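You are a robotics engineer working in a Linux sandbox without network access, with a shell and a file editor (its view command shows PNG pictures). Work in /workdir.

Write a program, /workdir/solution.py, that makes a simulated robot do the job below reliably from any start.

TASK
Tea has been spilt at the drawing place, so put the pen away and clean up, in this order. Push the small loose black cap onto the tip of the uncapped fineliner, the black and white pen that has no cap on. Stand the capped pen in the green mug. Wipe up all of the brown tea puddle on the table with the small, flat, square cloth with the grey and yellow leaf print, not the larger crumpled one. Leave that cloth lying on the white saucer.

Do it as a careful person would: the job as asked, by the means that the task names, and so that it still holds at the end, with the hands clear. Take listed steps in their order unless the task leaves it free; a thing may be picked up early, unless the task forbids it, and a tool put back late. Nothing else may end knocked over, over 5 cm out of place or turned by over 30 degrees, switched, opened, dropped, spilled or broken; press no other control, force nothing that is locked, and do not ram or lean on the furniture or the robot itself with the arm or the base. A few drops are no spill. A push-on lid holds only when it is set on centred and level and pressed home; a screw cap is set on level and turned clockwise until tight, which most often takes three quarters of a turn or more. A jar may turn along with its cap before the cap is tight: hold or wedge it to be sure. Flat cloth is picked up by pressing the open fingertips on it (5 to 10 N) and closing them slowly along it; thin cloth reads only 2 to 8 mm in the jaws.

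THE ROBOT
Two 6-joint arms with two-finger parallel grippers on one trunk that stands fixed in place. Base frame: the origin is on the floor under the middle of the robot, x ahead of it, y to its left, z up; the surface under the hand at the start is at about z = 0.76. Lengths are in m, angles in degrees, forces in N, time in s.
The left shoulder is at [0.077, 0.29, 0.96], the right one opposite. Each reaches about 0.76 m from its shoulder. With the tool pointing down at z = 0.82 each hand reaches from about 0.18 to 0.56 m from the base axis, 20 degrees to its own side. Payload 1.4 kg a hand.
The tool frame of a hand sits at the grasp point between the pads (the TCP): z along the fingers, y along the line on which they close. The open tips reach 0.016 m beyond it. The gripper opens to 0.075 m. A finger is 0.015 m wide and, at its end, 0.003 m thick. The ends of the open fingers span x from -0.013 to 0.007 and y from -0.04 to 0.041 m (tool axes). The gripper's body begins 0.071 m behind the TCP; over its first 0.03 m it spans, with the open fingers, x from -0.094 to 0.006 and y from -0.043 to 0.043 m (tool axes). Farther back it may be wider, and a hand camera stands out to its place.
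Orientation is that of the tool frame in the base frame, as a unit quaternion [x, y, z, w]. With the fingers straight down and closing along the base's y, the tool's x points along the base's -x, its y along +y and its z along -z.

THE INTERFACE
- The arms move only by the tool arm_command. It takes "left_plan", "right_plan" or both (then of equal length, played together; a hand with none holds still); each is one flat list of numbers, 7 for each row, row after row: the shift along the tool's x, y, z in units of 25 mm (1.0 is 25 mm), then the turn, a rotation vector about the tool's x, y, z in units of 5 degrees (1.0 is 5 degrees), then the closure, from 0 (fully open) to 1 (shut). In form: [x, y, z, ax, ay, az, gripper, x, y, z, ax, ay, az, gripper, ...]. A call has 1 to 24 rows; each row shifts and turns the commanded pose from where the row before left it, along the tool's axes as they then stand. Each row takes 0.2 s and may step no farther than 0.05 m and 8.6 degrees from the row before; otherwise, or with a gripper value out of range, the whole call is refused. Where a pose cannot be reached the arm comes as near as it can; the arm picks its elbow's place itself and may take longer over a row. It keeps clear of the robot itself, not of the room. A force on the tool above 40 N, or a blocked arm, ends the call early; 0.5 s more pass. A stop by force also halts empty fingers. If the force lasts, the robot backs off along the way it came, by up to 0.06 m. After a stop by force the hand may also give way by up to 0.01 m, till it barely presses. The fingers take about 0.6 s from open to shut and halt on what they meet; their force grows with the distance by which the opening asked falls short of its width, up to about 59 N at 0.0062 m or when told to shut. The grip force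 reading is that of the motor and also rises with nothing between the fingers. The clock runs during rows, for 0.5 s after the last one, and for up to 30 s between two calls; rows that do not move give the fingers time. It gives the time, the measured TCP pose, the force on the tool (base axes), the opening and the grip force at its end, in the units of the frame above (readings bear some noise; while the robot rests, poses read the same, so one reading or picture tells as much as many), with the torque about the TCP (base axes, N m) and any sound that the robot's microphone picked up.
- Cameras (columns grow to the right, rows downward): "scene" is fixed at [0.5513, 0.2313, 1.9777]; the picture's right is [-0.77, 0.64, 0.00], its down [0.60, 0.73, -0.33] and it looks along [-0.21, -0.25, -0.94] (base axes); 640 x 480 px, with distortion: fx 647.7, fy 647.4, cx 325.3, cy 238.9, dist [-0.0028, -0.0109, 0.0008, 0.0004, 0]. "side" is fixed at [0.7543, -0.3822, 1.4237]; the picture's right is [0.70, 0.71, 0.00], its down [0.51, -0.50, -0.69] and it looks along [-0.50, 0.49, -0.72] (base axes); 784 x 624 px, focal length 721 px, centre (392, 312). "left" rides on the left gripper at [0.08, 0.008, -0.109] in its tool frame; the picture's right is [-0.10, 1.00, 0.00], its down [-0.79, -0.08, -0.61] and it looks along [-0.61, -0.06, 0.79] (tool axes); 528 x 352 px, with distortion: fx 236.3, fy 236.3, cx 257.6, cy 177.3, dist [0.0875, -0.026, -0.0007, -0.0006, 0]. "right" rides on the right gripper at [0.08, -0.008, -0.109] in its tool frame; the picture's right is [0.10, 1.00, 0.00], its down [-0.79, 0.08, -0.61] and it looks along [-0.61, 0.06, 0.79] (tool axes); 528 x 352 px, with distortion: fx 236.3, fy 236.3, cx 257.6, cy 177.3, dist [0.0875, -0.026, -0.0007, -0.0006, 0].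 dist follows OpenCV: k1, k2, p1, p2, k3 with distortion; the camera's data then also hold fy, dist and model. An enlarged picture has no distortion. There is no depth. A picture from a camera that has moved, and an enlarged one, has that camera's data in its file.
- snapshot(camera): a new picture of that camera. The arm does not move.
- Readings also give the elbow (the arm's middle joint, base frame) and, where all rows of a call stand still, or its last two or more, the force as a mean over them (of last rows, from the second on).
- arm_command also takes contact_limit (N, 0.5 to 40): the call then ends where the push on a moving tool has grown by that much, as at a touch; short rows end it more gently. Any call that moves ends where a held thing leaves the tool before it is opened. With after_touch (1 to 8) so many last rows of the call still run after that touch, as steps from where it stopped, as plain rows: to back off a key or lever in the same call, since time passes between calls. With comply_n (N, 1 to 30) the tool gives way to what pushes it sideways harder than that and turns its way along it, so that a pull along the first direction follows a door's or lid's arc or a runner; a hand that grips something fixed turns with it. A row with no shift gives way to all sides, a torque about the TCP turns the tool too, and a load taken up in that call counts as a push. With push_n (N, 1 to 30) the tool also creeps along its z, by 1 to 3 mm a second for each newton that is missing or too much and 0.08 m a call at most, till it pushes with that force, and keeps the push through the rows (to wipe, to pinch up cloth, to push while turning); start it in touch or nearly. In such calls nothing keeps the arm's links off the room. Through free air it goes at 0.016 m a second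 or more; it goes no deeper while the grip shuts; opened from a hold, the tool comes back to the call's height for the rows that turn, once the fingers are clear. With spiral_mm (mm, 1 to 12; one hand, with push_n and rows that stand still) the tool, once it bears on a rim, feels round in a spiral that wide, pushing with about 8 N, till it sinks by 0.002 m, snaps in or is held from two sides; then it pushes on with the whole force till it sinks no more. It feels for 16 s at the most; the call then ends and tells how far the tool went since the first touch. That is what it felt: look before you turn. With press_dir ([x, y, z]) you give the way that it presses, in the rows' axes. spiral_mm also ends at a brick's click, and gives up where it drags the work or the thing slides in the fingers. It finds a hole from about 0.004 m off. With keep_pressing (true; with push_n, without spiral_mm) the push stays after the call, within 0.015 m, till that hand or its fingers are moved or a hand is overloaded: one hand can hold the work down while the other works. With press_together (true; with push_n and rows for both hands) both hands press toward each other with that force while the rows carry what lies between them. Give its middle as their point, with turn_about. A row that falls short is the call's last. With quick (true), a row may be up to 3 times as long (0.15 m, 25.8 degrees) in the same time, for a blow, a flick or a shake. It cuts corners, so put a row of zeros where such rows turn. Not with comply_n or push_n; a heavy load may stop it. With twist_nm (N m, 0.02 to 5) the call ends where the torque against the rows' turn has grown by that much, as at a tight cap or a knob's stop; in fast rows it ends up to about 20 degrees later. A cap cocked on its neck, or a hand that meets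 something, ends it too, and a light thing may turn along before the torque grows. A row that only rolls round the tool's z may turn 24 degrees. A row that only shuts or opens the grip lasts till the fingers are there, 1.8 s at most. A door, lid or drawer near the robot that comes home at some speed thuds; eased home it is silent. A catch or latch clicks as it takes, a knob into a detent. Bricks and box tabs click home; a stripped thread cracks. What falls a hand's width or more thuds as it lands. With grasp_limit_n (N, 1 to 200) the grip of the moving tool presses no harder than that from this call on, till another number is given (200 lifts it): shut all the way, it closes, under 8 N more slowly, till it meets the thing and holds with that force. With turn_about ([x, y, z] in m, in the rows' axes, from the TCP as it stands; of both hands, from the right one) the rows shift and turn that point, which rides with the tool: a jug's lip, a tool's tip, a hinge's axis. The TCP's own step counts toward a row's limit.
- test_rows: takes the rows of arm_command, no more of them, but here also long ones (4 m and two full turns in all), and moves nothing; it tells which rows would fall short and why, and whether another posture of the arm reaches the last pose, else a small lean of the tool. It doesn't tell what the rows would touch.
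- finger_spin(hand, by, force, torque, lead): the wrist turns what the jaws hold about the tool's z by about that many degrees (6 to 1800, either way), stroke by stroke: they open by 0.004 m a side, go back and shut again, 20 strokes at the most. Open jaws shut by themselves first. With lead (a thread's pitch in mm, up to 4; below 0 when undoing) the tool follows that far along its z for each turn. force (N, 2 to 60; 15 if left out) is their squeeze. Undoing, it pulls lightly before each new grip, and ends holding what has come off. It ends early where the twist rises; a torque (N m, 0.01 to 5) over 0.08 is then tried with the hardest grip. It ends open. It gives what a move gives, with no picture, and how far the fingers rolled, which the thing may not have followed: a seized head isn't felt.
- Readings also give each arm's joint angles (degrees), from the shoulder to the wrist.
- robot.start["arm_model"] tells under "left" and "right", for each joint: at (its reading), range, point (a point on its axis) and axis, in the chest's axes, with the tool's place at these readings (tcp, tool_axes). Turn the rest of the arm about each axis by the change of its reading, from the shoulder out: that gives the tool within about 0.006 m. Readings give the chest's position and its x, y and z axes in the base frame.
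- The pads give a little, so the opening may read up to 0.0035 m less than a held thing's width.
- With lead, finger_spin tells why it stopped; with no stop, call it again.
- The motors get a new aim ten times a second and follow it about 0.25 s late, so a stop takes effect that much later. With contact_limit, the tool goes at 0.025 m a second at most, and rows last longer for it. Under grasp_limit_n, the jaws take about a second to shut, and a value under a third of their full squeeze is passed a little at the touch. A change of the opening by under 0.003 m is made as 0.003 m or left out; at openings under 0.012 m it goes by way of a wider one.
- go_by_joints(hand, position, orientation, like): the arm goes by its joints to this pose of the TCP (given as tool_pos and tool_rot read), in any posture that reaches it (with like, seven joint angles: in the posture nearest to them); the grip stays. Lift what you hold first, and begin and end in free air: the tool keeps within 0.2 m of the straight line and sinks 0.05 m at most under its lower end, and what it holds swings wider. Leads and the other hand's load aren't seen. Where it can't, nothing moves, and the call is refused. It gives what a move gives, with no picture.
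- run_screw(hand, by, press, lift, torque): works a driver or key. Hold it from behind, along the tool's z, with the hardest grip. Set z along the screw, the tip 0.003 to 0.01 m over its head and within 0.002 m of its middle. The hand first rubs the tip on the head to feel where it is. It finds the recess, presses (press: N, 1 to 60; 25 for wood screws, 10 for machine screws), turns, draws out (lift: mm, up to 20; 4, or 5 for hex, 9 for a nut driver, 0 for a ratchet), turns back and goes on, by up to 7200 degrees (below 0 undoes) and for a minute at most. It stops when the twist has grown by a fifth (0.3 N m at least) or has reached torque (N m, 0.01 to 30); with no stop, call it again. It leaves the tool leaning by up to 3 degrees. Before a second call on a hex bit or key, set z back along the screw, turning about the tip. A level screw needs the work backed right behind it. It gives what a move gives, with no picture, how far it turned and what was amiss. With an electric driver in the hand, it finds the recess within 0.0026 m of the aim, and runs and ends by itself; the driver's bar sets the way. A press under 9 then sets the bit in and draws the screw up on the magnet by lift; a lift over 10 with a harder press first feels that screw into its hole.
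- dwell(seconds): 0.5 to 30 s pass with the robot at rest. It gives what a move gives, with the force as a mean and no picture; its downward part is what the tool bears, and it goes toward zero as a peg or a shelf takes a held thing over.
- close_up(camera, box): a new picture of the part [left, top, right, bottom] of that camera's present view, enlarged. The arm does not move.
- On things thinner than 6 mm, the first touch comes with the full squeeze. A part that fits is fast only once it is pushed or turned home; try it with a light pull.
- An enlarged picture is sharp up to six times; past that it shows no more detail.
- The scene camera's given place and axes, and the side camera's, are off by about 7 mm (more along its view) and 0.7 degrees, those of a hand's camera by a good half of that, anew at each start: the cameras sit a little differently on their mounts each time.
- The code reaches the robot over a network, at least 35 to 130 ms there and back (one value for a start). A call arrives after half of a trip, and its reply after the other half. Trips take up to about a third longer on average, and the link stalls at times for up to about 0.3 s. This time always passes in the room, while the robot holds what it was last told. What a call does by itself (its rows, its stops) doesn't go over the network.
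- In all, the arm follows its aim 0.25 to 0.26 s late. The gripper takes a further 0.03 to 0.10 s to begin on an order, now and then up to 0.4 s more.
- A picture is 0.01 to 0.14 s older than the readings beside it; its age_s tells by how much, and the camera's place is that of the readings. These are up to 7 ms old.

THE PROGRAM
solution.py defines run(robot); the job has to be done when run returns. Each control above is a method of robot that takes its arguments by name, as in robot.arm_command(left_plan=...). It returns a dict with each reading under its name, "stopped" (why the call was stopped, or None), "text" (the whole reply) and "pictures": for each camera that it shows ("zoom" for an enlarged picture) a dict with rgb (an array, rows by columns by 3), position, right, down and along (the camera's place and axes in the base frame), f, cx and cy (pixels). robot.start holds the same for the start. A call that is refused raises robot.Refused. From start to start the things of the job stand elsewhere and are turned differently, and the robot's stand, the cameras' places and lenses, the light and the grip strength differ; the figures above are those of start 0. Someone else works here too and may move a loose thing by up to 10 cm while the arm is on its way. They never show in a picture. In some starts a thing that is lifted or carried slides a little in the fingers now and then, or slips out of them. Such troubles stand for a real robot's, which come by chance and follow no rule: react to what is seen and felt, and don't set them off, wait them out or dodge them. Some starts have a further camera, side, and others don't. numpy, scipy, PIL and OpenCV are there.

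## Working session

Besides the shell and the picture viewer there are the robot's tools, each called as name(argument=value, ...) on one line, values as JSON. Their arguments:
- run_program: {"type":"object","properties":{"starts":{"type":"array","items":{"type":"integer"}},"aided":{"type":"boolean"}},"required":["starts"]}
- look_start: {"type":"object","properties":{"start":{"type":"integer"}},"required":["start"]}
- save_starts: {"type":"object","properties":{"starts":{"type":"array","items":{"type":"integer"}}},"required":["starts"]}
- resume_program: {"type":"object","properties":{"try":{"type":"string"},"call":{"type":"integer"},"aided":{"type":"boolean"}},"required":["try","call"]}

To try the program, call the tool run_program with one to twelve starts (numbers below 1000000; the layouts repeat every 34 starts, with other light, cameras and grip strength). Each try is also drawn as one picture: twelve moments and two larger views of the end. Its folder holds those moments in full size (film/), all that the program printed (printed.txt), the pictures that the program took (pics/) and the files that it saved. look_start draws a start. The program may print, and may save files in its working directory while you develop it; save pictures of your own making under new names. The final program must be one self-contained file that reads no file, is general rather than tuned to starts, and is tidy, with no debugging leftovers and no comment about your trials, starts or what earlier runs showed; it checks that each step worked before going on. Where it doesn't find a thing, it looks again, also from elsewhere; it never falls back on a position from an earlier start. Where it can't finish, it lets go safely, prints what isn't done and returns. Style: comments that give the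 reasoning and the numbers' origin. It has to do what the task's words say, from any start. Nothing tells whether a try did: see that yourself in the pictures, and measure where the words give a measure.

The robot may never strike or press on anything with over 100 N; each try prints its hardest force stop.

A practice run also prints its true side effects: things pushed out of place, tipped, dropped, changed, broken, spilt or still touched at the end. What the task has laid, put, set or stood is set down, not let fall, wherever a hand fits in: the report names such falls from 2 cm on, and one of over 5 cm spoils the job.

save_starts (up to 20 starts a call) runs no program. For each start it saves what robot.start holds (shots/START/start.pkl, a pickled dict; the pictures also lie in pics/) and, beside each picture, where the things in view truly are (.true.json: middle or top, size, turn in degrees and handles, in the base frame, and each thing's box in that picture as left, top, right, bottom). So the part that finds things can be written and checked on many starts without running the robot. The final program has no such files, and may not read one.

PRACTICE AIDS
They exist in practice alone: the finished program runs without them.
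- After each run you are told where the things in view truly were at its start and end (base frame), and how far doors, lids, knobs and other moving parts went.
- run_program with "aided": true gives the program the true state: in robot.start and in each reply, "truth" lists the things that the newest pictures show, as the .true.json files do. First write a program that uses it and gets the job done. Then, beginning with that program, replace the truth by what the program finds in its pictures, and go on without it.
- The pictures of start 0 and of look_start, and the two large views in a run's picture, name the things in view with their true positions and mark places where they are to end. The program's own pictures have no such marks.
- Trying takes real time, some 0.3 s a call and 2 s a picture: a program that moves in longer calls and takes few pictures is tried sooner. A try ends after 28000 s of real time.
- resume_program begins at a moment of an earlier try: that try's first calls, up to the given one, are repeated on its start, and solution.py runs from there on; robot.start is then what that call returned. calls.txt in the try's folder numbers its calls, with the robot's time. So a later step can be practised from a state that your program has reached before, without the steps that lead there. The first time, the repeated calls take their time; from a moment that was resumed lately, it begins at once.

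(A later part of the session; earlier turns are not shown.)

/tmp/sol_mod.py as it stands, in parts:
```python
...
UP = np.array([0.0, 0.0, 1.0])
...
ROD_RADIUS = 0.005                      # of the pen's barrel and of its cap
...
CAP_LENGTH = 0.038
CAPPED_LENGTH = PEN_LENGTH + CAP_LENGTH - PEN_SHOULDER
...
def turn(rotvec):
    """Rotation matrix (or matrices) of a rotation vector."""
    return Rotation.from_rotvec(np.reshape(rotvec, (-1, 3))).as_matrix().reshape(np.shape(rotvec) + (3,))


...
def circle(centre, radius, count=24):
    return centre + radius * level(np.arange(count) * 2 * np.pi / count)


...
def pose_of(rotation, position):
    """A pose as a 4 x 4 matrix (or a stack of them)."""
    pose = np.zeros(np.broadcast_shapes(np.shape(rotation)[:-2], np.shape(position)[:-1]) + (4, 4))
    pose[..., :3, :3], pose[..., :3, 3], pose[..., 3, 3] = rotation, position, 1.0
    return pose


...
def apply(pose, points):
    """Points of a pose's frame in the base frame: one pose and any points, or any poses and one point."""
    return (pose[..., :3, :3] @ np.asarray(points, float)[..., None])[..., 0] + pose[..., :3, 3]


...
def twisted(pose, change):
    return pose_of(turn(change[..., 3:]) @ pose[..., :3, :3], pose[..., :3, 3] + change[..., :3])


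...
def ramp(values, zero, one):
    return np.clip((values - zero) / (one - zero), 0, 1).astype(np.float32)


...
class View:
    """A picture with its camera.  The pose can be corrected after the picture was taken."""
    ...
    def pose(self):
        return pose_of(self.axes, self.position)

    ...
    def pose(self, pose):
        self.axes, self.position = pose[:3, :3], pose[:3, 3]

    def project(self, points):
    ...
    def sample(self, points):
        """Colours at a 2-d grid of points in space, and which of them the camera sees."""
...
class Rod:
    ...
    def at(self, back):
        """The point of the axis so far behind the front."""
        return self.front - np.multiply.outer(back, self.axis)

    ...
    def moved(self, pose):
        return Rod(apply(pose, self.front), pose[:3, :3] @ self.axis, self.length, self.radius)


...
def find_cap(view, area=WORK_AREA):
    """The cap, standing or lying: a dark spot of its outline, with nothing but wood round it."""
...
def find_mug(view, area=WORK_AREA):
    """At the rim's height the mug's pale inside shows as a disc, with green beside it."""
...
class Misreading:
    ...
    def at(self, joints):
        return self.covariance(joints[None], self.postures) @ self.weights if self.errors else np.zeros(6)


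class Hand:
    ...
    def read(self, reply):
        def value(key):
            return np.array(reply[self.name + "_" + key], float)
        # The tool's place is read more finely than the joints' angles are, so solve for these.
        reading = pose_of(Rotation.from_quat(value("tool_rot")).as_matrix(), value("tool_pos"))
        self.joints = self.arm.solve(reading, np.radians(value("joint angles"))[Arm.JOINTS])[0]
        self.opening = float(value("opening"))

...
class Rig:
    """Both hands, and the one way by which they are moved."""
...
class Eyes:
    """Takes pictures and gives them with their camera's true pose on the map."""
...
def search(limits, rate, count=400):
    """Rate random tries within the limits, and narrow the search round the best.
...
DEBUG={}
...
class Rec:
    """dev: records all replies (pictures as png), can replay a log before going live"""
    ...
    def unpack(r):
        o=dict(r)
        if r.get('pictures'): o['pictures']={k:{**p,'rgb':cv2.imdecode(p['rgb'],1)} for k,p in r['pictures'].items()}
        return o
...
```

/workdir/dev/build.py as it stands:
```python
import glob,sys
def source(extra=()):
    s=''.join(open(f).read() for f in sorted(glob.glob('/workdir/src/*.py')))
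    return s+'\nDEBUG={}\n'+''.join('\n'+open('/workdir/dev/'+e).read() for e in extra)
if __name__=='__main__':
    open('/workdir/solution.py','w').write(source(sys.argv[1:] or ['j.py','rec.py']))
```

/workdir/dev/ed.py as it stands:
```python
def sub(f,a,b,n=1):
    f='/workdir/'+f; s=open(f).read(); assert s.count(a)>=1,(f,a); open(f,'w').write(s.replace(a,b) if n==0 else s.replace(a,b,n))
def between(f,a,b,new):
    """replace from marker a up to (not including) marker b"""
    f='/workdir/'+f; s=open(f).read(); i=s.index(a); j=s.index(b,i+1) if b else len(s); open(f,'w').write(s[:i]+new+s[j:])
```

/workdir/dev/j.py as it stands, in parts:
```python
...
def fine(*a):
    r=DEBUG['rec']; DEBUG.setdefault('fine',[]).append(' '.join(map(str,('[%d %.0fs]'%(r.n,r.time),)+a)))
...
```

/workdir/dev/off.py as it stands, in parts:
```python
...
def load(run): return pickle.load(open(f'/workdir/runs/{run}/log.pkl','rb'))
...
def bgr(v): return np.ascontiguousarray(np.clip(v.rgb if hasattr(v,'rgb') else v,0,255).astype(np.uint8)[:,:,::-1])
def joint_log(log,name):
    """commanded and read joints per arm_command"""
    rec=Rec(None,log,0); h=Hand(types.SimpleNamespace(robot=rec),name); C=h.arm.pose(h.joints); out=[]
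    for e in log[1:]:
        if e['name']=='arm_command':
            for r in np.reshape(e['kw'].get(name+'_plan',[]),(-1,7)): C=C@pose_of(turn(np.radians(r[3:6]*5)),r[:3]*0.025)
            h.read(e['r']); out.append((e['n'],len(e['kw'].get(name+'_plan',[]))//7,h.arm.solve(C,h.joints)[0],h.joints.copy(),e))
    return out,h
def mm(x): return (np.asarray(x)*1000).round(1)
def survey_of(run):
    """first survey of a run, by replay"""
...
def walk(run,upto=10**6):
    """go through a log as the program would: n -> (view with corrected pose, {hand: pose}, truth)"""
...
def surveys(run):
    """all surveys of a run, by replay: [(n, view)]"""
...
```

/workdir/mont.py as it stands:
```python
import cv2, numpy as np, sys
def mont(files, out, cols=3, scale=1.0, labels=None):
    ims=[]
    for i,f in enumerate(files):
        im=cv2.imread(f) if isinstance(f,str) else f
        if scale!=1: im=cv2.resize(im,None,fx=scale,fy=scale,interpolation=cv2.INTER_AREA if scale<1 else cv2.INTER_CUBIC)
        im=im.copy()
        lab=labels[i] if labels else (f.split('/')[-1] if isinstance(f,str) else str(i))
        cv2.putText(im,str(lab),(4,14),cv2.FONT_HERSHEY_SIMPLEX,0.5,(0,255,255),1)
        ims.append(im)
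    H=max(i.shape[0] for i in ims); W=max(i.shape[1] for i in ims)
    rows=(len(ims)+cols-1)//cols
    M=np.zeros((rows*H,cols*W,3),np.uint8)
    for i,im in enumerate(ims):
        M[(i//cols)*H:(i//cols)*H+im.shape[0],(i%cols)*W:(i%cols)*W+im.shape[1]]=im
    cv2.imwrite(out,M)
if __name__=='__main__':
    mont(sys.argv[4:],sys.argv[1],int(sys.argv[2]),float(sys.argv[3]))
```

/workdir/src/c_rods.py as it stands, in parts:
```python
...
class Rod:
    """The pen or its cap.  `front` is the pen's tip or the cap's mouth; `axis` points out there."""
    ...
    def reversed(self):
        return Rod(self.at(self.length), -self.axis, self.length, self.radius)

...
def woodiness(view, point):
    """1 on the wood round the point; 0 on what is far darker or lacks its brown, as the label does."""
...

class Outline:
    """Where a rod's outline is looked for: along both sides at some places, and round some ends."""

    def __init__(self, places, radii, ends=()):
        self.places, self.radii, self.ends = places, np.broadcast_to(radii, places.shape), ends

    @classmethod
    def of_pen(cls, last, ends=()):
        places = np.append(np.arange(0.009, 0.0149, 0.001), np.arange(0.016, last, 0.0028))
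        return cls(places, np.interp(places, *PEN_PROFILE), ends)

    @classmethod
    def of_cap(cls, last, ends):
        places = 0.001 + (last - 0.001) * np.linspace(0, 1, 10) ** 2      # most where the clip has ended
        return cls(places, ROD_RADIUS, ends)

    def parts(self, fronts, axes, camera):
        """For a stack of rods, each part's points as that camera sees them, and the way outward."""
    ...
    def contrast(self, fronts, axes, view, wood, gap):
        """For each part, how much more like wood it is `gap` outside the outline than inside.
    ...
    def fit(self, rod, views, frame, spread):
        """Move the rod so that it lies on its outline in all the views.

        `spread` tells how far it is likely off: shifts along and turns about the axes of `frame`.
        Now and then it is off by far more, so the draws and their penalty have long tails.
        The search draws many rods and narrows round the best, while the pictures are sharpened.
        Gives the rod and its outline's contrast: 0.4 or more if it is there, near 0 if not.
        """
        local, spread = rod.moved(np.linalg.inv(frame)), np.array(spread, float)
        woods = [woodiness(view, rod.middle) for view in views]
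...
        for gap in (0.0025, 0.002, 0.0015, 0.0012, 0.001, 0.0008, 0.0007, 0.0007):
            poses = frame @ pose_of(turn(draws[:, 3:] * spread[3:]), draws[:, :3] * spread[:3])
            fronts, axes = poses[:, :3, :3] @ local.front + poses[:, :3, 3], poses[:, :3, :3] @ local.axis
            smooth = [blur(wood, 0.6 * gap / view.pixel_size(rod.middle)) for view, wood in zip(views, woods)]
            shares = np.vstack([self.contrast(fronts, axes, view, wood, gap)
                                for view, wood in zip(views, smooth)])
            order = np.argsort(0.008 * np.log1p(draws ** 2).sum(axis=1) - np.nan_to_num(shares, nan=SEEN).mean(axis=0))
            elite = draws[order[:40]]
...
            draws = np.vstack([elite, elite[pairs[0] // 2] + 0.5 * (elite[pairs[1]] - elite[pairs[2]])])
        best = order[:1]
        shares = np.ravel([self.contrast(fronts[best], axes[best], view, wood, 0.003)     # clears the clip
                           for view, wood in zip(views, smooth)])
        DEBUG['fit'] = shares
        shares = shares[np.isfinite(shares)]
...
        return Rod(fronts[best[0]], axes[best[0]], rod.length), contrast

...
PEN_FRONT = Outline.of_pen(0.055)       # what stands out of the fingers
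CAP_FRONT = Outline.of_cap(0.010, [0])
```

View /workdir/v/a.png

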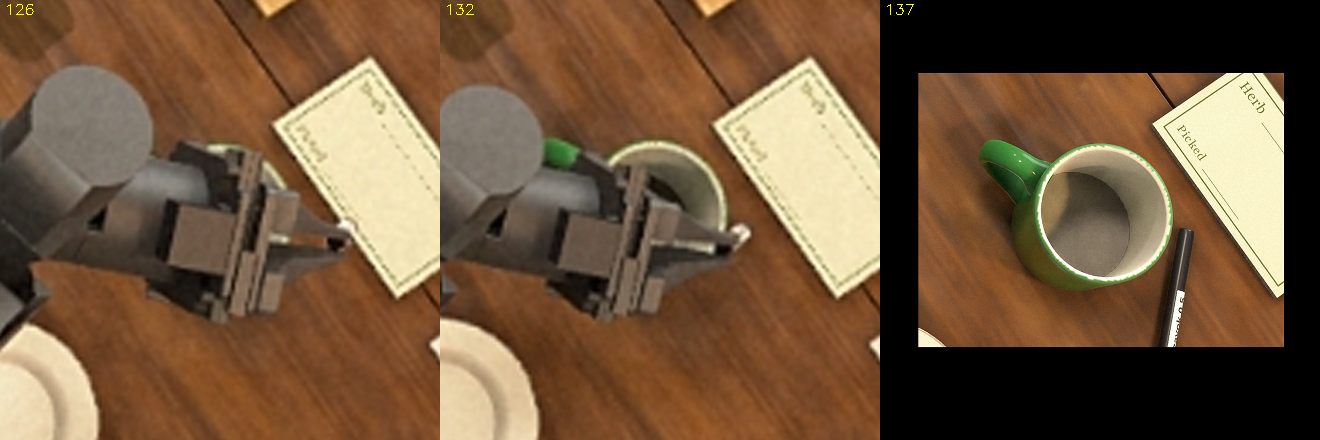

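```bash
cd /workdir; cat > /tmp/e.py <<'E'
exec(open('/workdir/dev/ed.py').read())
sub('src/c_rods.py','''class Outline:
    """Where a rod's outline is looked for: along both sides at some places, and round some ends."""

    def __init__(self, places, radii, ends=()):
        self.places, self.radii, self.ends = places, np.broadcast_to(radii, places.shape), ends
''','''def lightness(view, _):
    """1 on all that is much lighter than the black pen, for when other things than wood lie behind it."""
    return ramp(np.log(view.rgb.max(axis=2) + 1.0), np.log(35), np.log(110))


class Outline:
    """Where a rod's outline is looked for: along both sides at some places, and round some ends."""

    def __init__(self, places, radii, ends=(), backdrop=woodiness):
        self.places, self.radii, self.ends = places, np.broadcast_to(radii, places.shape), ends
        self.backdrop = backdrop
''')
sub('src/c_rods.py','woods = [woodiness(view, rod.middle)','woods = [self.backdrop(view, rod.middle)')
sub('src/c_rods.py','CAP_FRONT = Outline.of_cap(0.010, [0])\n','CAP_FRONT = Outline.of_cap(0.010, [0])\nHANGING_PEN = Outline(np.linspace(0.001, 0.1, 34), ROD_RADIUS, [0], lightness)\n')
E
python3 /tmp/e.py; cat > dev/t27.py <<'E'
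exec(open('/workdir/dev/off.py').read())
import re
ims=[];lab=[]
for run in sorted(r for r in os.listdir('runs') if r[:3] in sys.argv[1:]):
    m=re.search(r'\[(\d+) \d+s\] mug',open(f'runs/{run}/fine.txt').read())
    if not m: continue
    log=load(run); k=next(e['n'] for e in log[int(m[1]):] if e['name']=='snapshot' and e['kw']['camera']!='scene'); cam=log[k]['kw']['camera']
    rec=Rec(None,log,10**6); rig=Rig(rec); eyes=Eyes(rig); h=getattr(rig,cam)
    v=View(Rec.unpack(log[k]['r'])['pictures'][cam]); v.pose=h.mount
    cross=run[-3:] in('207','233'); a=np.array([np.cos(0.14),0,-np.sin(0.14)]) if cross else np.array([0,0,1.])
    rod=Rod(np.array([0,0,0.011])+a*(0.117 if not cross else 0.12),a,CAPPED_LENGTH)
    seen,c=HANGING_PEN.fit(rod,[v],pose_of(np.eye(3),[0,0,0.008]),[0.001,0.0003,0.002,0.005,0.08,0.005])
    print(run[-3:],'foot',mm(seen.front-rod.front),'%.1fdeg c%.2f'%(np.degrees(np.arctan2(seen.axis[0],seen.axis[2])-np.arctan2(a[0],a[2])),c),DEBUG['fit'].round(2),[e['r'][cam+'_opening'] for e in log[k-5:k] if e['name']=='arm_command'])
    im=bgr(v)[:200,190:330]; im=cv2.resize(im,None,fx=1.4,fy=1.4)
    for pts,_ in HANGING_PEN.parts(seen.front[None],seen.axis[None],v.position):
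        for p in (v.project(pts[0])[::2]-[190,0]+0.5)*1.4-0.5: cv2.circle(im,tuple(np.round(p*4).astype(int).tolist()),2,(0,255,0),-1,cv2.LINE_AA,2)
    ims.append(im); lab.append(run[-3:])
mont(ims,'v/a.png',8,labels=lab)
E
python3 dev/t27.py 020 023 024
```

```text
101 foot [-25.6   6.4  -6.1] -18.1deg c0.92 [0.97 0.93 0.91] [0.0095, 0.0095, 0.0095, 0.0095, 0.0095]
102 foot [-27.6   3.7  -7.5] -19.6deg c0.84 [0.93 0.99 0.78] [0.0091, 0.0091, 0.0091, 0.0091, 0.0091]
103 foot [33.7  0.  14.5] 16.3deg c0.63 [0.92 0.69 0.55] [0.0095, 0.0095, 0.0095, 0.0095, 0.0095]
104 foot [-28.8   5.1  -6.3] -17.8deg c0.87 [0.84 0.91 0.95] [0.0093, 0.0093, 0.0093, 0.0093, 0.0093]
106 foot [-27.3   5.5  -6.1] -17.6deg c0.89 [0.86 0.99 0.96] [0.0094, 0.0094, 0.0094, 0.0094, 0.0094]
107 foot [-31.7   3.6  -6.1] -18.0deg c0.76 [0.82 0.85 0.72] [0.0095, 0.0095, 0.0095, 0.0095, 0.0095]
108 foot [-2.7  1.9  0.1] -1.4deg c0.36 [0.98 0.98 0.05] [0.0092, 0.0092, 0.0092, 0.0092, 0.0092]
319 foot [-30.5   1.9  -7.8] -20.2deg c0.93 [0.91 0.98 0.96] [0.0092, 0.0092, 0.0092, 0.0092, 0.0092]
322 foot [-31.7   2.6  -7.2] -19.3deg c0.85 [0.83 0.94 0.86] [0.0094, 0.0094, 0.0094, 0.0094, 0.0094]
323 foot [-32.    0.8  -8. ] -20.0deg c0.91 [0.89 1.   0.92] [0.0095, 0.0095, 0.0095, 0.0095, 0.0095]
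324 foot [-43.3   7.9   9.7] -21.6deg c0.85 [0.94 0.82 0.89] [0.0094, 0.0094, 0.0094, 0.0094, 0.0094]
326 foot [-29.5   2.7  -7.4] -20.9deg c0.88 [0.94 0.99 0.84] [0.0091, 0.0091, 0.0091, 0.0091, 0.0091]
327 foot [32.3  0.9 -4.9] 15.7deg c0.65 [0.83 0.91 0.54] [0.0093, 0.0093, 0.0093, 0.0093, 0.0093]
329 foot [-32.7   6.1  -6.9] -19.1deg c0.77 [0.68 0.94 0.95] [0.0093, 0.0093, 0.0093, 0.0093, 0.0093]
330 foot [-30.    4.3  -5.6] -18.0deg c0.80 [0.81 0.94 0.77] [0.0094, 0.0094, 0.0094, 0.0094, 0.0094]
331 foot [-27.8   4.4  -7.4] -20.4deg c0.93 [0.99 0.92 0.92] [0.0093, 0.0093, 0.0093, 0.0093, 0.0093]
332 foot [-36.2   4.5  -7.7] -21.1deg c0.91 [0.93 0.91 0.9 ] [0.0093, 0.0093, 0.0093, 0.0093, 0.0093]
333 foot [-11.9  -1.2   0.8] -6.1deg c0.35 [0.97 0.94 0.05] [0.011, 0.011, 0.011, 0.011, 0.011]
200 foot [-32.    2.4  -6.5] -19.3deg c0.81 [0.92 0.91 0.76] [0.0092, 0.0092, 0.0092, 0.0092, 0.0092]
202 foot [-31.9   5.8  -8.7] -20.8deg c0.92 [0.99 0.92 0.91] [0.0092, 0.0092, 0.0092, 0.0092, 0.0092]
205 foot [36.2  0.1 -5.2] 17.8deg c0.72 [0.92 0.93 0.62] [0.0092, 0.0092, 0.0092, 0.0092, 0.0092]
206 foot [-28.2   3.4  -6.5] -17.8deg c0.87 [0.86 0.89 0.89] [0.0095, 0.0095, 0.0095, 0.0095, 0.0095]
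207 foot [-42.6  -0.2 106.4] -57.0deg c0.73 [0.69 0.84  nan] [0.0094, 0.0094, 0.0094, 0.0094, 0.0087]
232 foot [32.   1.  -3.7] 15.5deg c0.66 [0.93 0.82 0.55] [0.0092, 0.0092, 0.0092, 0.0092, 0.0092]
233 foot [0.3 0.1 0.1] -0.1deg c0.04 [0.01 0.12  nan] [0.0747, 0.0747]
```

View /workdir/v/a.png

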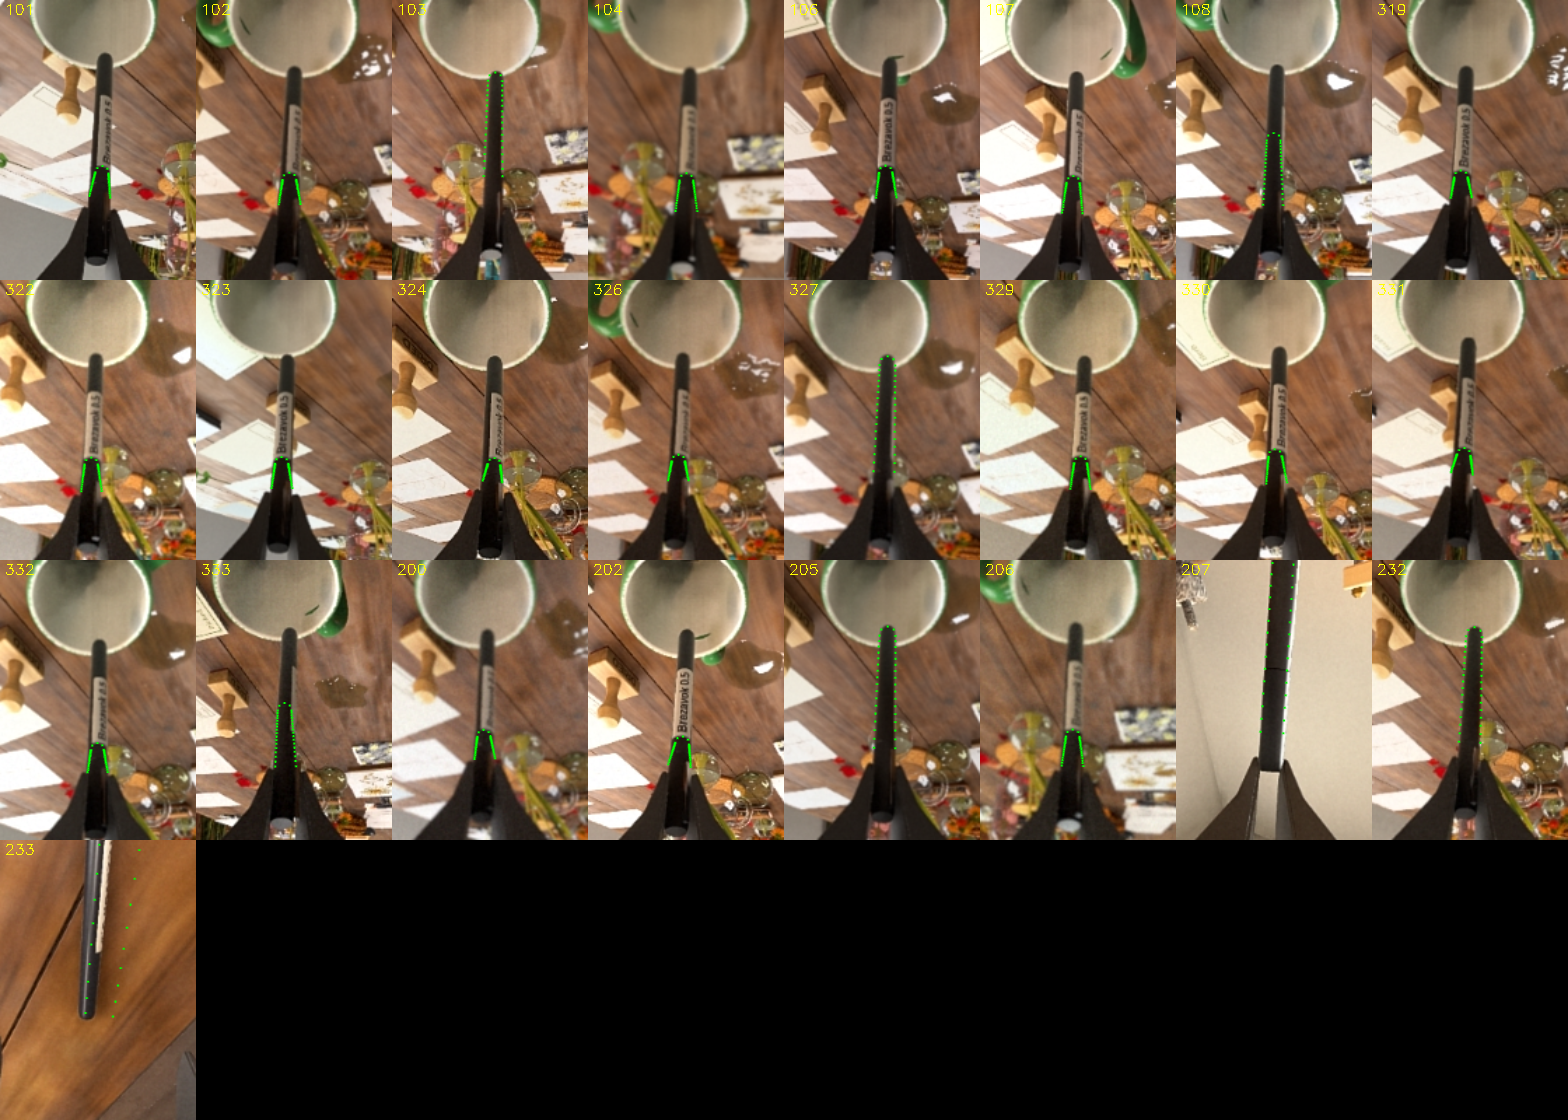

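```bash
cd /workdir; cat > dev/t28.py <<'E'
exec(open('/workdir/dev/off.py').read())
log=load('024_start207'); W,rig,eyes=walk('024_start207',123); h=rig.right
J,_=joint_log(log,'right'); q0=[j for j in J if j[0]==123][0][2]
C=h.arm.pose(q0); err=h.misreading.at(h.joints); foot=find_mug(survey_of('024_start207')).foot
a=np.array([np.cos(0.14),0,-np.sin(0.14)]); rod=Rod(np.array([0,0,0.011])+a*0.125,a,CAPPED_LENGTH)
for r in np.reshape(log[124]['kw']['right_plan'],(-1,7)):
    C=C@pose_of(turn(np.radians(r[3:6]*5)),r[:3]*0.025); p=rod.moved(twisted(C,err))
    print(mm(p.front-foot),'r %.0f'%np.linalg.norm(mm(p.front-foot)[:2]),p.axis.round(2),'closing',C[:3,1].round(2))
for e in log[117:125]: print(e['n'],[k[0] for k in e['kw']],e['r']['right_opening'],e['r']['right_finger_force'],e['r']['right_force'],e['r'].get('heard'))
E
python3 dev/t28.py; ls runs/024_start207/film | tr '\n' ' '
```

```text
[-240.1  271.    69.5] r 362 [-0.73  0.66 -0.2 ] closing [0.33 0.59 0.74]
[-258.5  260.2   72.5] r 367 [-0.72  0.63 -0.29] closing [0.3  0.67 0.68]
[-245.6  247.2   77.8] r 348 [-0.68  0.62 -0.39] closing [0.28 0.72 0.64]
[-225.8  229.5   80.3] r 322 [-0.62  0.61 -0.48] closing [0.28 0.76 0.58]
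[-199.4  209.2   84.7] r 289 [-0.55  0.61 -0.57] closing [0.3  0.79 0.53]
[-173.3  186.6   83.3] r 255 [-0.5   0.58 -0.64] closing [0.34 0.82 0.47]
[-141.9  163.8   92.2] r 217 [-0.42  0.56 -0.71] closing [0.37 0.83 0.42]
[-112.3  137.6  100.6] r 178 [-0.34  0.54 -0.77] closing [0.42 0.83 0.37]
[-83.9 108.9 109.4] r 137 [-0.27  0.51 -0.82] closing [0.48 0.81 0.33]
[-57.5  78.1 117.9] r 97 [-0.21  0.47 -0.86] closing [0.55 0.79 0.29]
[-33.   45.3 125.3] r 56 [-0.15  0.43 -0.89] closing [0.62 0.75 0.25]
[ -9.1  10.8 129.6] r 14 [-0.09  0.39 -0.91] closing [0.69 0.69 0.22]
[ -2.9   0.1 130.6] r 3 [-0.08  0.38 -0.92] closing [0.71 0.68 0.21]
117 ['l', 'r'] 0.0094 56.3 [1.0, -1.0, 1.1] None
118 ['l', 'r'] 0.0094 56.6 [1.1, -0.6, 1.1] None
119 ['l', 'r'] 0.0094 57.3 [-2.3, 0.1, -1.0] snap
120 ['l'] 0.0094 56.7 [-1.9, 0.2, 1.4] None
121 ['l'] 0.0094 57.1 [-2.6, -0.1, 1.0] None
122 ['l'] 0.0094 57.0 [-1.9, 0.5, 1.6] None
123 ['l'] 0.0094 56.6 [-1.4, 0.8, 1.7] None
124 ['r'] 0.0087 57.0 [-4.2, -0.2, -0.1] None
00_0s.png 01_17s.png 02_47s.png 03_68s.png 04_89s.png 05_111s.png 06_151s.png 07_181s.png 08_206s.png 09_233s.png 10_295s.png 11_311s.png 
```

```bash
cd /workdir; cat > /tmp/e.py <<'E'
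exec(open('/workdir/dev/ed.py').read())
between('src/c_rods.py','def lightness','    @classmethod\n    def of_pen','''class Outline:
    """Where a rod's outline is looked for: along both sides at some places, and round some ends."""

    def __init__(self, places, radii, ends=()):
        self.places, self.radii, self.ends = places, np.broadcast_to(radii, places.shape), ends

''')
sub('src/c_rods.py','woods = [self.backdrop(view, rod.middle)','woods = [woodiness(view, rod.middle)')
sub('src/c_rods.py','HANGING_PEN = Outline(np.linspace(0.001, 0.1, 34), ROD_RADIUS, [0], lightness)\n','''PEN_FOOT = Outline(np.linspace(0.002, 0.025, 12), ROD_RADIUS, [0])      # black all round at either end


def swung(pen, view, tool):
    """The capped pen as it has swung in the fingers, if the hand's camera shows its foot."""
    light = ramp(np.log(view.rgb.max(axis=2) + 1.0), np.log(35), np.log(110))
    swings = np.outer(np.radians(np.arange(30, -30, -0.5)), [0, 1, 0])
    poses = tool @ pose_of(turn(swings), 0.0) @ np.linalg.inv(tool)
    fronts, axes = apply(poses, pen.front), poses[:, :3, :3] @ pen.axis
    shows = np.nan_to_num(PEN_FOOT.contrast(fronts, axes, view, light, 0.003)).min(axis=0) > 0.4
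    # The label's edge looks like an end too, but lies nearer the fingers: take the farthest.
    return pen.moved(poses[np.argmax(shows)]) if shows.any() else pen


def mouth_first(cap, view):
    """A lying cap, turned so that its front is the mouth: the clip stops 7 mm short of that end."""
    along, across = np.linspace(0, CAP_LENGTH, 39), np.r_[-16:-8, 9:17] * 0.0005
    colours, _ = view.sample(cap.at(along)[:, None] + np.outer(across, np.cross(cap.axis, UP)))
    beside = np.log(colours + 8)
    front, back = (np.sum((beside[end].mean(axis=0) - beside[12:27].mean(axis=0)) ** 2) for end in (slice(3, 7), slice(32, 36)))
    DEBUG['mouth'] = (round(float(front), 2), round(float(back), 2))
    return cap if front > back else cap.reversed()
''')
sub('dev/t27.py',"else np.array([0,0,1.])","else np.array([np.sin(0.29),0,np.cos(0.29)])")
between('dev/t27.py',"    seen,c=HANG","    im=bgr","    seen=swung(rod,v,np.eye(4)); print(run[-3:],'same' if seen is rod else '%.1f'%np.degrees(np.arctan2(seen.axis[0],seen.axis[2])-np.arctan2(a[0],a[2])),end='; ')\n")
sub('dev/t27.py',"HANGING_PEN","PEN_FOOT")
E
python3 /tmp/e.py; python3 dev/t27.py 020 023 024; echo; cat > dev/t29.py <<'E'
exec(open('/workdir/dev/off.py').read())
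ims=[];lab=[]
for run in sys.argv[1:]:
    for n,v in surveys(run)[1:]:
        c=find_cap(v)
        if c is None or c.stands: print(run,n,c and 'stands'); continue
        c=mouth_first(c,v); P=c.at(np.linspace(-0.008,0.046,200))[:,None]+np.outer(np.linspace(-0.016,0.016,120),np.cross(c.axis,UP))
        ims.append(bgr(v.sample(P)[0])); lab.append(f"{n} {max(DEBUG['mouth'])}/{min(DEBUG['mouth'])}")
mont(ims,'v/a.png',10,labels=lab)
E
python3 dev/t29.py 024_start201 024_start207
```

```text
101 7.0; 102 4.0; 103 3.0; 104 3.0; 106 5.5; 107 2.5; 108 4.5; 319 2.5; 322 -29.5; 323 2.0; 324 -0.5; 326 3.5; 327 0.5; 329 1.5; 330 2.0; 331 4.5; 332 1.5; 333 0.5; 200 0.5; 202 same; 205 2.5; 206 3.5; 207 same; 232 0.5; 233 same; 
024_start201 666 None
024_start201 935 None
024_start207 138 None
024_start207 145 None
024_start207 203 None
```

View /workdir/v/a.png

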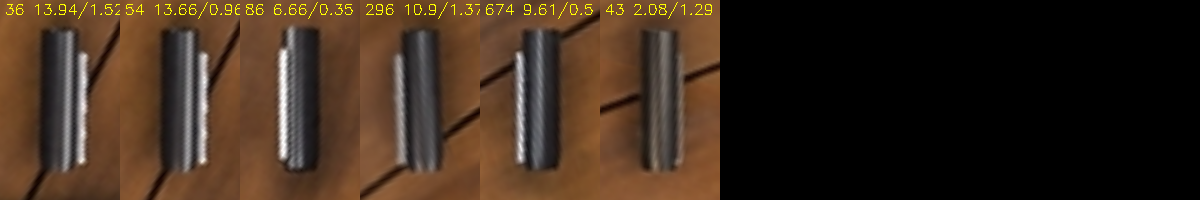

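```bash
cd /workdir && wc -l src/*.py dev/*.py | tail -60 && ls runs | tail -8
```

```text
     9 dev/crops.py
    31 dev/dry.py
    27 dev/e1.py
    34 dev/e10.py
    11 dev/e2.py
    23 dev/e3.py
    10 dev/e4.py
    27 dev/e5.py
    44 dev/e6.py
    23 dev/e7.py
    42 dev/e8.py
    53 dev/e9.py
     5 dev/ed.py
    47 dev/fing.py
    16 dev/inj.py
    44 dev/j.py
   101 dev/lib0.py
    68 dev/off.py
     5 dev/plan.py
    13 dev/plot.py
    49 dev/rec.py
    42 dev/reg.py
    76 dev/reg2.py
    78 dev/search.py
     5 dev/sheet.py
    31 dev/sim.py
    24 dev/t1.py
    10 dev/t10.py
    16 dev/t11.py
    10 dev/t12.py
    25 dev/t13.py
    20 dev/t14.py
    21 dev/t14b.py
     7 dev/t15.py
    10 dev/t16.py
    18 dev/t17.py
     6 dev/t17b.py
    15 dev/t18.py
    11 dev/t19.py
     8 dev/t19b.py
    14 dev/t2.py
    10 dev/t20.py
     8 dev/t21.py
     9 dev/t22.py
    15 dev/t23.py
    25 dev/t24.py
    22 dev/t25.py
    18 dev/t26.py
    17 dev/t27.py
     9 dev/t28.py
     9 dev/t29.py
    13 dev/t3.py
    13 dev/t4.py
    15 dev/t5.py
     7 dev/t6.py
    28 dev/t7.py
    15 dev/t8.py
     9 dev/t9.py
    17 dev/x.py
  3534 total
024_start200
024_start201
024_start202
024_start205
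024_start206
024_start207
024_start232
024_start233
```

```bash
cd /workdir && cat src/c_rods.py
```

```text
# ---------------------------------------------------------------------------------- pen and cap

SEEN = 0.25         # an outline with less contrast than this is not there


class Rod:
    """The pen or its cap.  `front` is the pen's tip or the cap's mouth; `axis` points out there."""

    def __init__(self, front, axis, length, radius=ROD_RADIUS):
        self.front, self.axis, self.length, self.radius = np.array(front, float), unit(axis), length, radius

    def at(self, back):
        """The point of the axis so far behind the front."""
        return self.front - np.multiply.outer(back, self.axis)

    @property
    def middle(self):
        return self.at(self.length / 2)

    @property
    def stands(self):
        return abs(self.axis[2]) > 0.9

    def reversed(self):
        return Rod(self.at(self.length), -self.axis, self.length, self.radius)

    def moved(self, pose):
        return Rod(apply(pose, self.front), pose[:3, :3] @ self.axis, self.length, self.radius)


def woodiness(view, point):
    """1 on the wood round the point; 0 on what is far darker or lacks its brown, as the label does."""
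    red, brown = view.rgb[..., 0].astype(np.float32), brownness(view.rgb)
    reach = int(0.007 / view.pixel_size(point)) + 1
    most = cv2.dilate(cv2.blur(brown, (reach, reach)), np.ones((2 * reach + 1,) * 2, np.uint8))
    brown = np.minimum(brown / np.maximum(0.8 * cv2.blur(most, (reach, reach)), 1.5), 1)
    usual = blur_within(red, brown ** 3, reach)
    return np.minimum(brown, ramp(red / (usual + 1), 0.25, 0.9))


class Outline:
    """Where a rod's outline is looked for: along both sides at some places, and round some ends."""

    def __init__(self, places, radii, ends=()):
        self.places, self.radii, self.ends = places, np.broadcast_to(radii, places.shape), ends

    @classmethod
    def of_pen(cls, last, ends=()):
        places = np.append(np.arange(0.009, 0.0149, 0.001), np.arange(0.016, last, 0.0028))
        return cls(places, np.interp(places, *PEN_PROFILE), ends)

    @classmethod
    def of_cap(cls, last, ends):
        places = 0.001 + (last - 0.001) * np.linspace(0, 1, 10) ** 2      # most where the clip has ended
        return cls(places, ROD_RADIUS, ends)

    def parts(self, fronts, axes, camera):
        """For a stack of rods, each part's points as that camera sees them, and the way outward."""
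        fronts, axes = fronts[:, None], axes[:, None]
        rays = unit(fronts - axes * self.places.mean() - camera)
        across = unit(np.cross(axes, rays))
        centres = fronts - axes * self.places[:, None]
        for side in (-1, 1):
            yield centres + side * across * self.radii[:, None], side * across
        bulge = np.cross(across, axes) * np.sign(np.sum(axes * rays, axis=2, keepdims=True))
        angles = np.radians([-50, -25, 0, 25, 50])[:, None]
        for place in self.ends:
            way = 1 if place == 0 else -1
            rim = across * np.sin(angles) - way * bulge * np.cos(angles)
            yield fronts - axes * place + ROD_RADIUS * rim, way * np.cross(rays, across)

    def contrast(self, fronts, axes, view, wood, gap):
        """For each part, how much more like wood it is `gap` outside the outline than inside.
        NaN for a part that lies outside the picture."""
        shares = []
        for points, outward in self.parts(fronts, axes, view.position):
            outer, inner = (cv2.remap(wood, view.project(points + way * gap * outward).astype(np.float32),
                                      None, cv2.INTER_LINEAR, borderValue=np.nan) for way in (1, -1))
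            shares.append(np.ma.masked_invalid(outer - inner).mean(axis=1).filled(np.nan))
        return np.array(shares)

    def fit(self, rod, views, frame, spread):
        """Move the rod so that it lies on its outline in all the views.

        `spread` tells how far it is likely off: shifts along and turns about the axes of `frame`.
        Now and then it is off by far more, so the draws and their penalty have long tails.
        The search draws many rods and narrows round the best, while the pictures are sharpened.
        Gives the rod and its outline's contrast: 0.4 or more if it is there, near 0 if not.
        """
        local, spread = rod.moved(np.linalg.inv(frame)), np.array(spread, float)
        woods = [woodiness(view, rod.middle) for view in views]
        draws = RANDOM.normal(size=(6000, 6)) * RANDOM.choice([1, 2, 4], size=(6000, 6))
        for gap in (0.0025, 0.002, 0.0015, 0.0012, 0.001, 0.0008, 0.0007, 0.0007):
            poses = frame @ pose_of(turn(draws[:, 3:] * spread[3:]), draws[:, :3] * spread[:3])
            fronts, axes = poses[:, :3, :3] @ local.front + poses[:, :3, 3], poses[:, :3, :3] @ local.axis
            smooth = [blur(wood, 0.6 * gap / view.pixel_size(rod.middle)) for view, wood in zip(views, woods)]
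            shares = np.vstack([self.contrast(fronts, axes, view, wood, gap)
                                for view, wood in zip(views, smooth)])
            order = np.argsort(0.008 * np.log1p(draws ** 2).sum(axis=1) - np.nan_to_num(shares, nan=SEEN).mean(axis=0))
            elite = draws[order[:40]]
            pairs = RANDOM.integers(40, size=(3, 1000))
            draws = np.vstack([elite, elite[pairs[0] // 2] + 0.5 * (elite[pairs[1]] - elite[pairs[2]])])
        best = order[:1]
        shares = np.ravel([self.contrast(fronts[best], axes[best], view, wood, 0.003)     # clears the clip
                           for view, wood in zip(views, smooth)])
        DEBUG['fit'] = shares
        shares = shares[np.isfinite(shares)]
        contrast = (shares.min() + shares.mean()) / 2 if len(shares) >= 2 else 0.0
        return Rod(fronts[best[0]], axes[best[0]], rod.length), contrast

    def fit_on_table(self, rod, views, slack):
        turning = 0.0 if rod.stands else 2 * slack / rod.length
        return self.fit(rod, views, pose_of(np.eye(3), rod.middle), [slack, slack, 0, 0, 0, turning])


WHOLE_PEN = Outline.of_pen(PEN_LENGTH - 0.002, [PEN_LENGTH])
WHOLE_CAP = Outline.of_cap(CAP_LENGTH - 0.0015, [0, CAP_LENGTH])
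CAPPED_PEN = Outline(np.linspace(0.002, CAPPED_LENGTH - 0.002, 40), ROD_RADIUS, [0, CAPPED_LENGTH])
PEN_FRONT = Outline.of_pen(0.055)       # what stands out of the fingers
CAP_FRONT = Outline.of_cap(0.010, [0])
PEN_FOOT = Outline(np.linspace(0.002, 0.025, 12), ROD_RADIUS, [0])      # black all round at either end


def swung(pen, view, tool):
    """The capped pen as it has swung in the fingers, if the hand's camera shows its foot."""
    light = ramp(np.log(view.rgb.max(axis=2) + 1.0), np.log(35), np.log(110))
    swings = np.outer(np.radians(np.arange(30, -30, -0.5)), [0, 1, 0])
    poses = tool @ pose_of(turn(swings), 0.0) @ np.linalg.inv(tool)
    fronts, axes = apply(poses, pen.front), poses[:, :3, :3] @ pen.axis
    shows = np.nan_to_num(PEN_FOOT.contrast(fronts, axes, view, light, 0.003)).min(axis=0) > 0.4
    # The label's edge looks like an end too, but lies nearer the fingers: take the farthest.
    return pen.moved(poses[np.argmax(shows)]) if shows.any() else pen


def mouth_first(cap, view):
    """A lying cap, turned so that its front is the mouth: the clip stops 7 mm short of that end."""
    along, across = np.linspace(0, CAP_LENGTH, 39), np.r_[-16:-8, 9:17] * 0.0005
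    colours, _ = view.sample(cap.at(along)[:, None] + np.outer(across, np.cross(cap.axis, UP)))
    beside = np.log(colours + 8)
    front, back = (np.sum((beside[end].mean(axis=0) - beside[12:27].mean(axis=0)) ** 2) for end in (slice(3, 7), slice(32, 36)))
    DEBUG['mouth'] = (round(float(front), 2), round(float(back), 2))
    return cap if front > back else cap.reversed()
```

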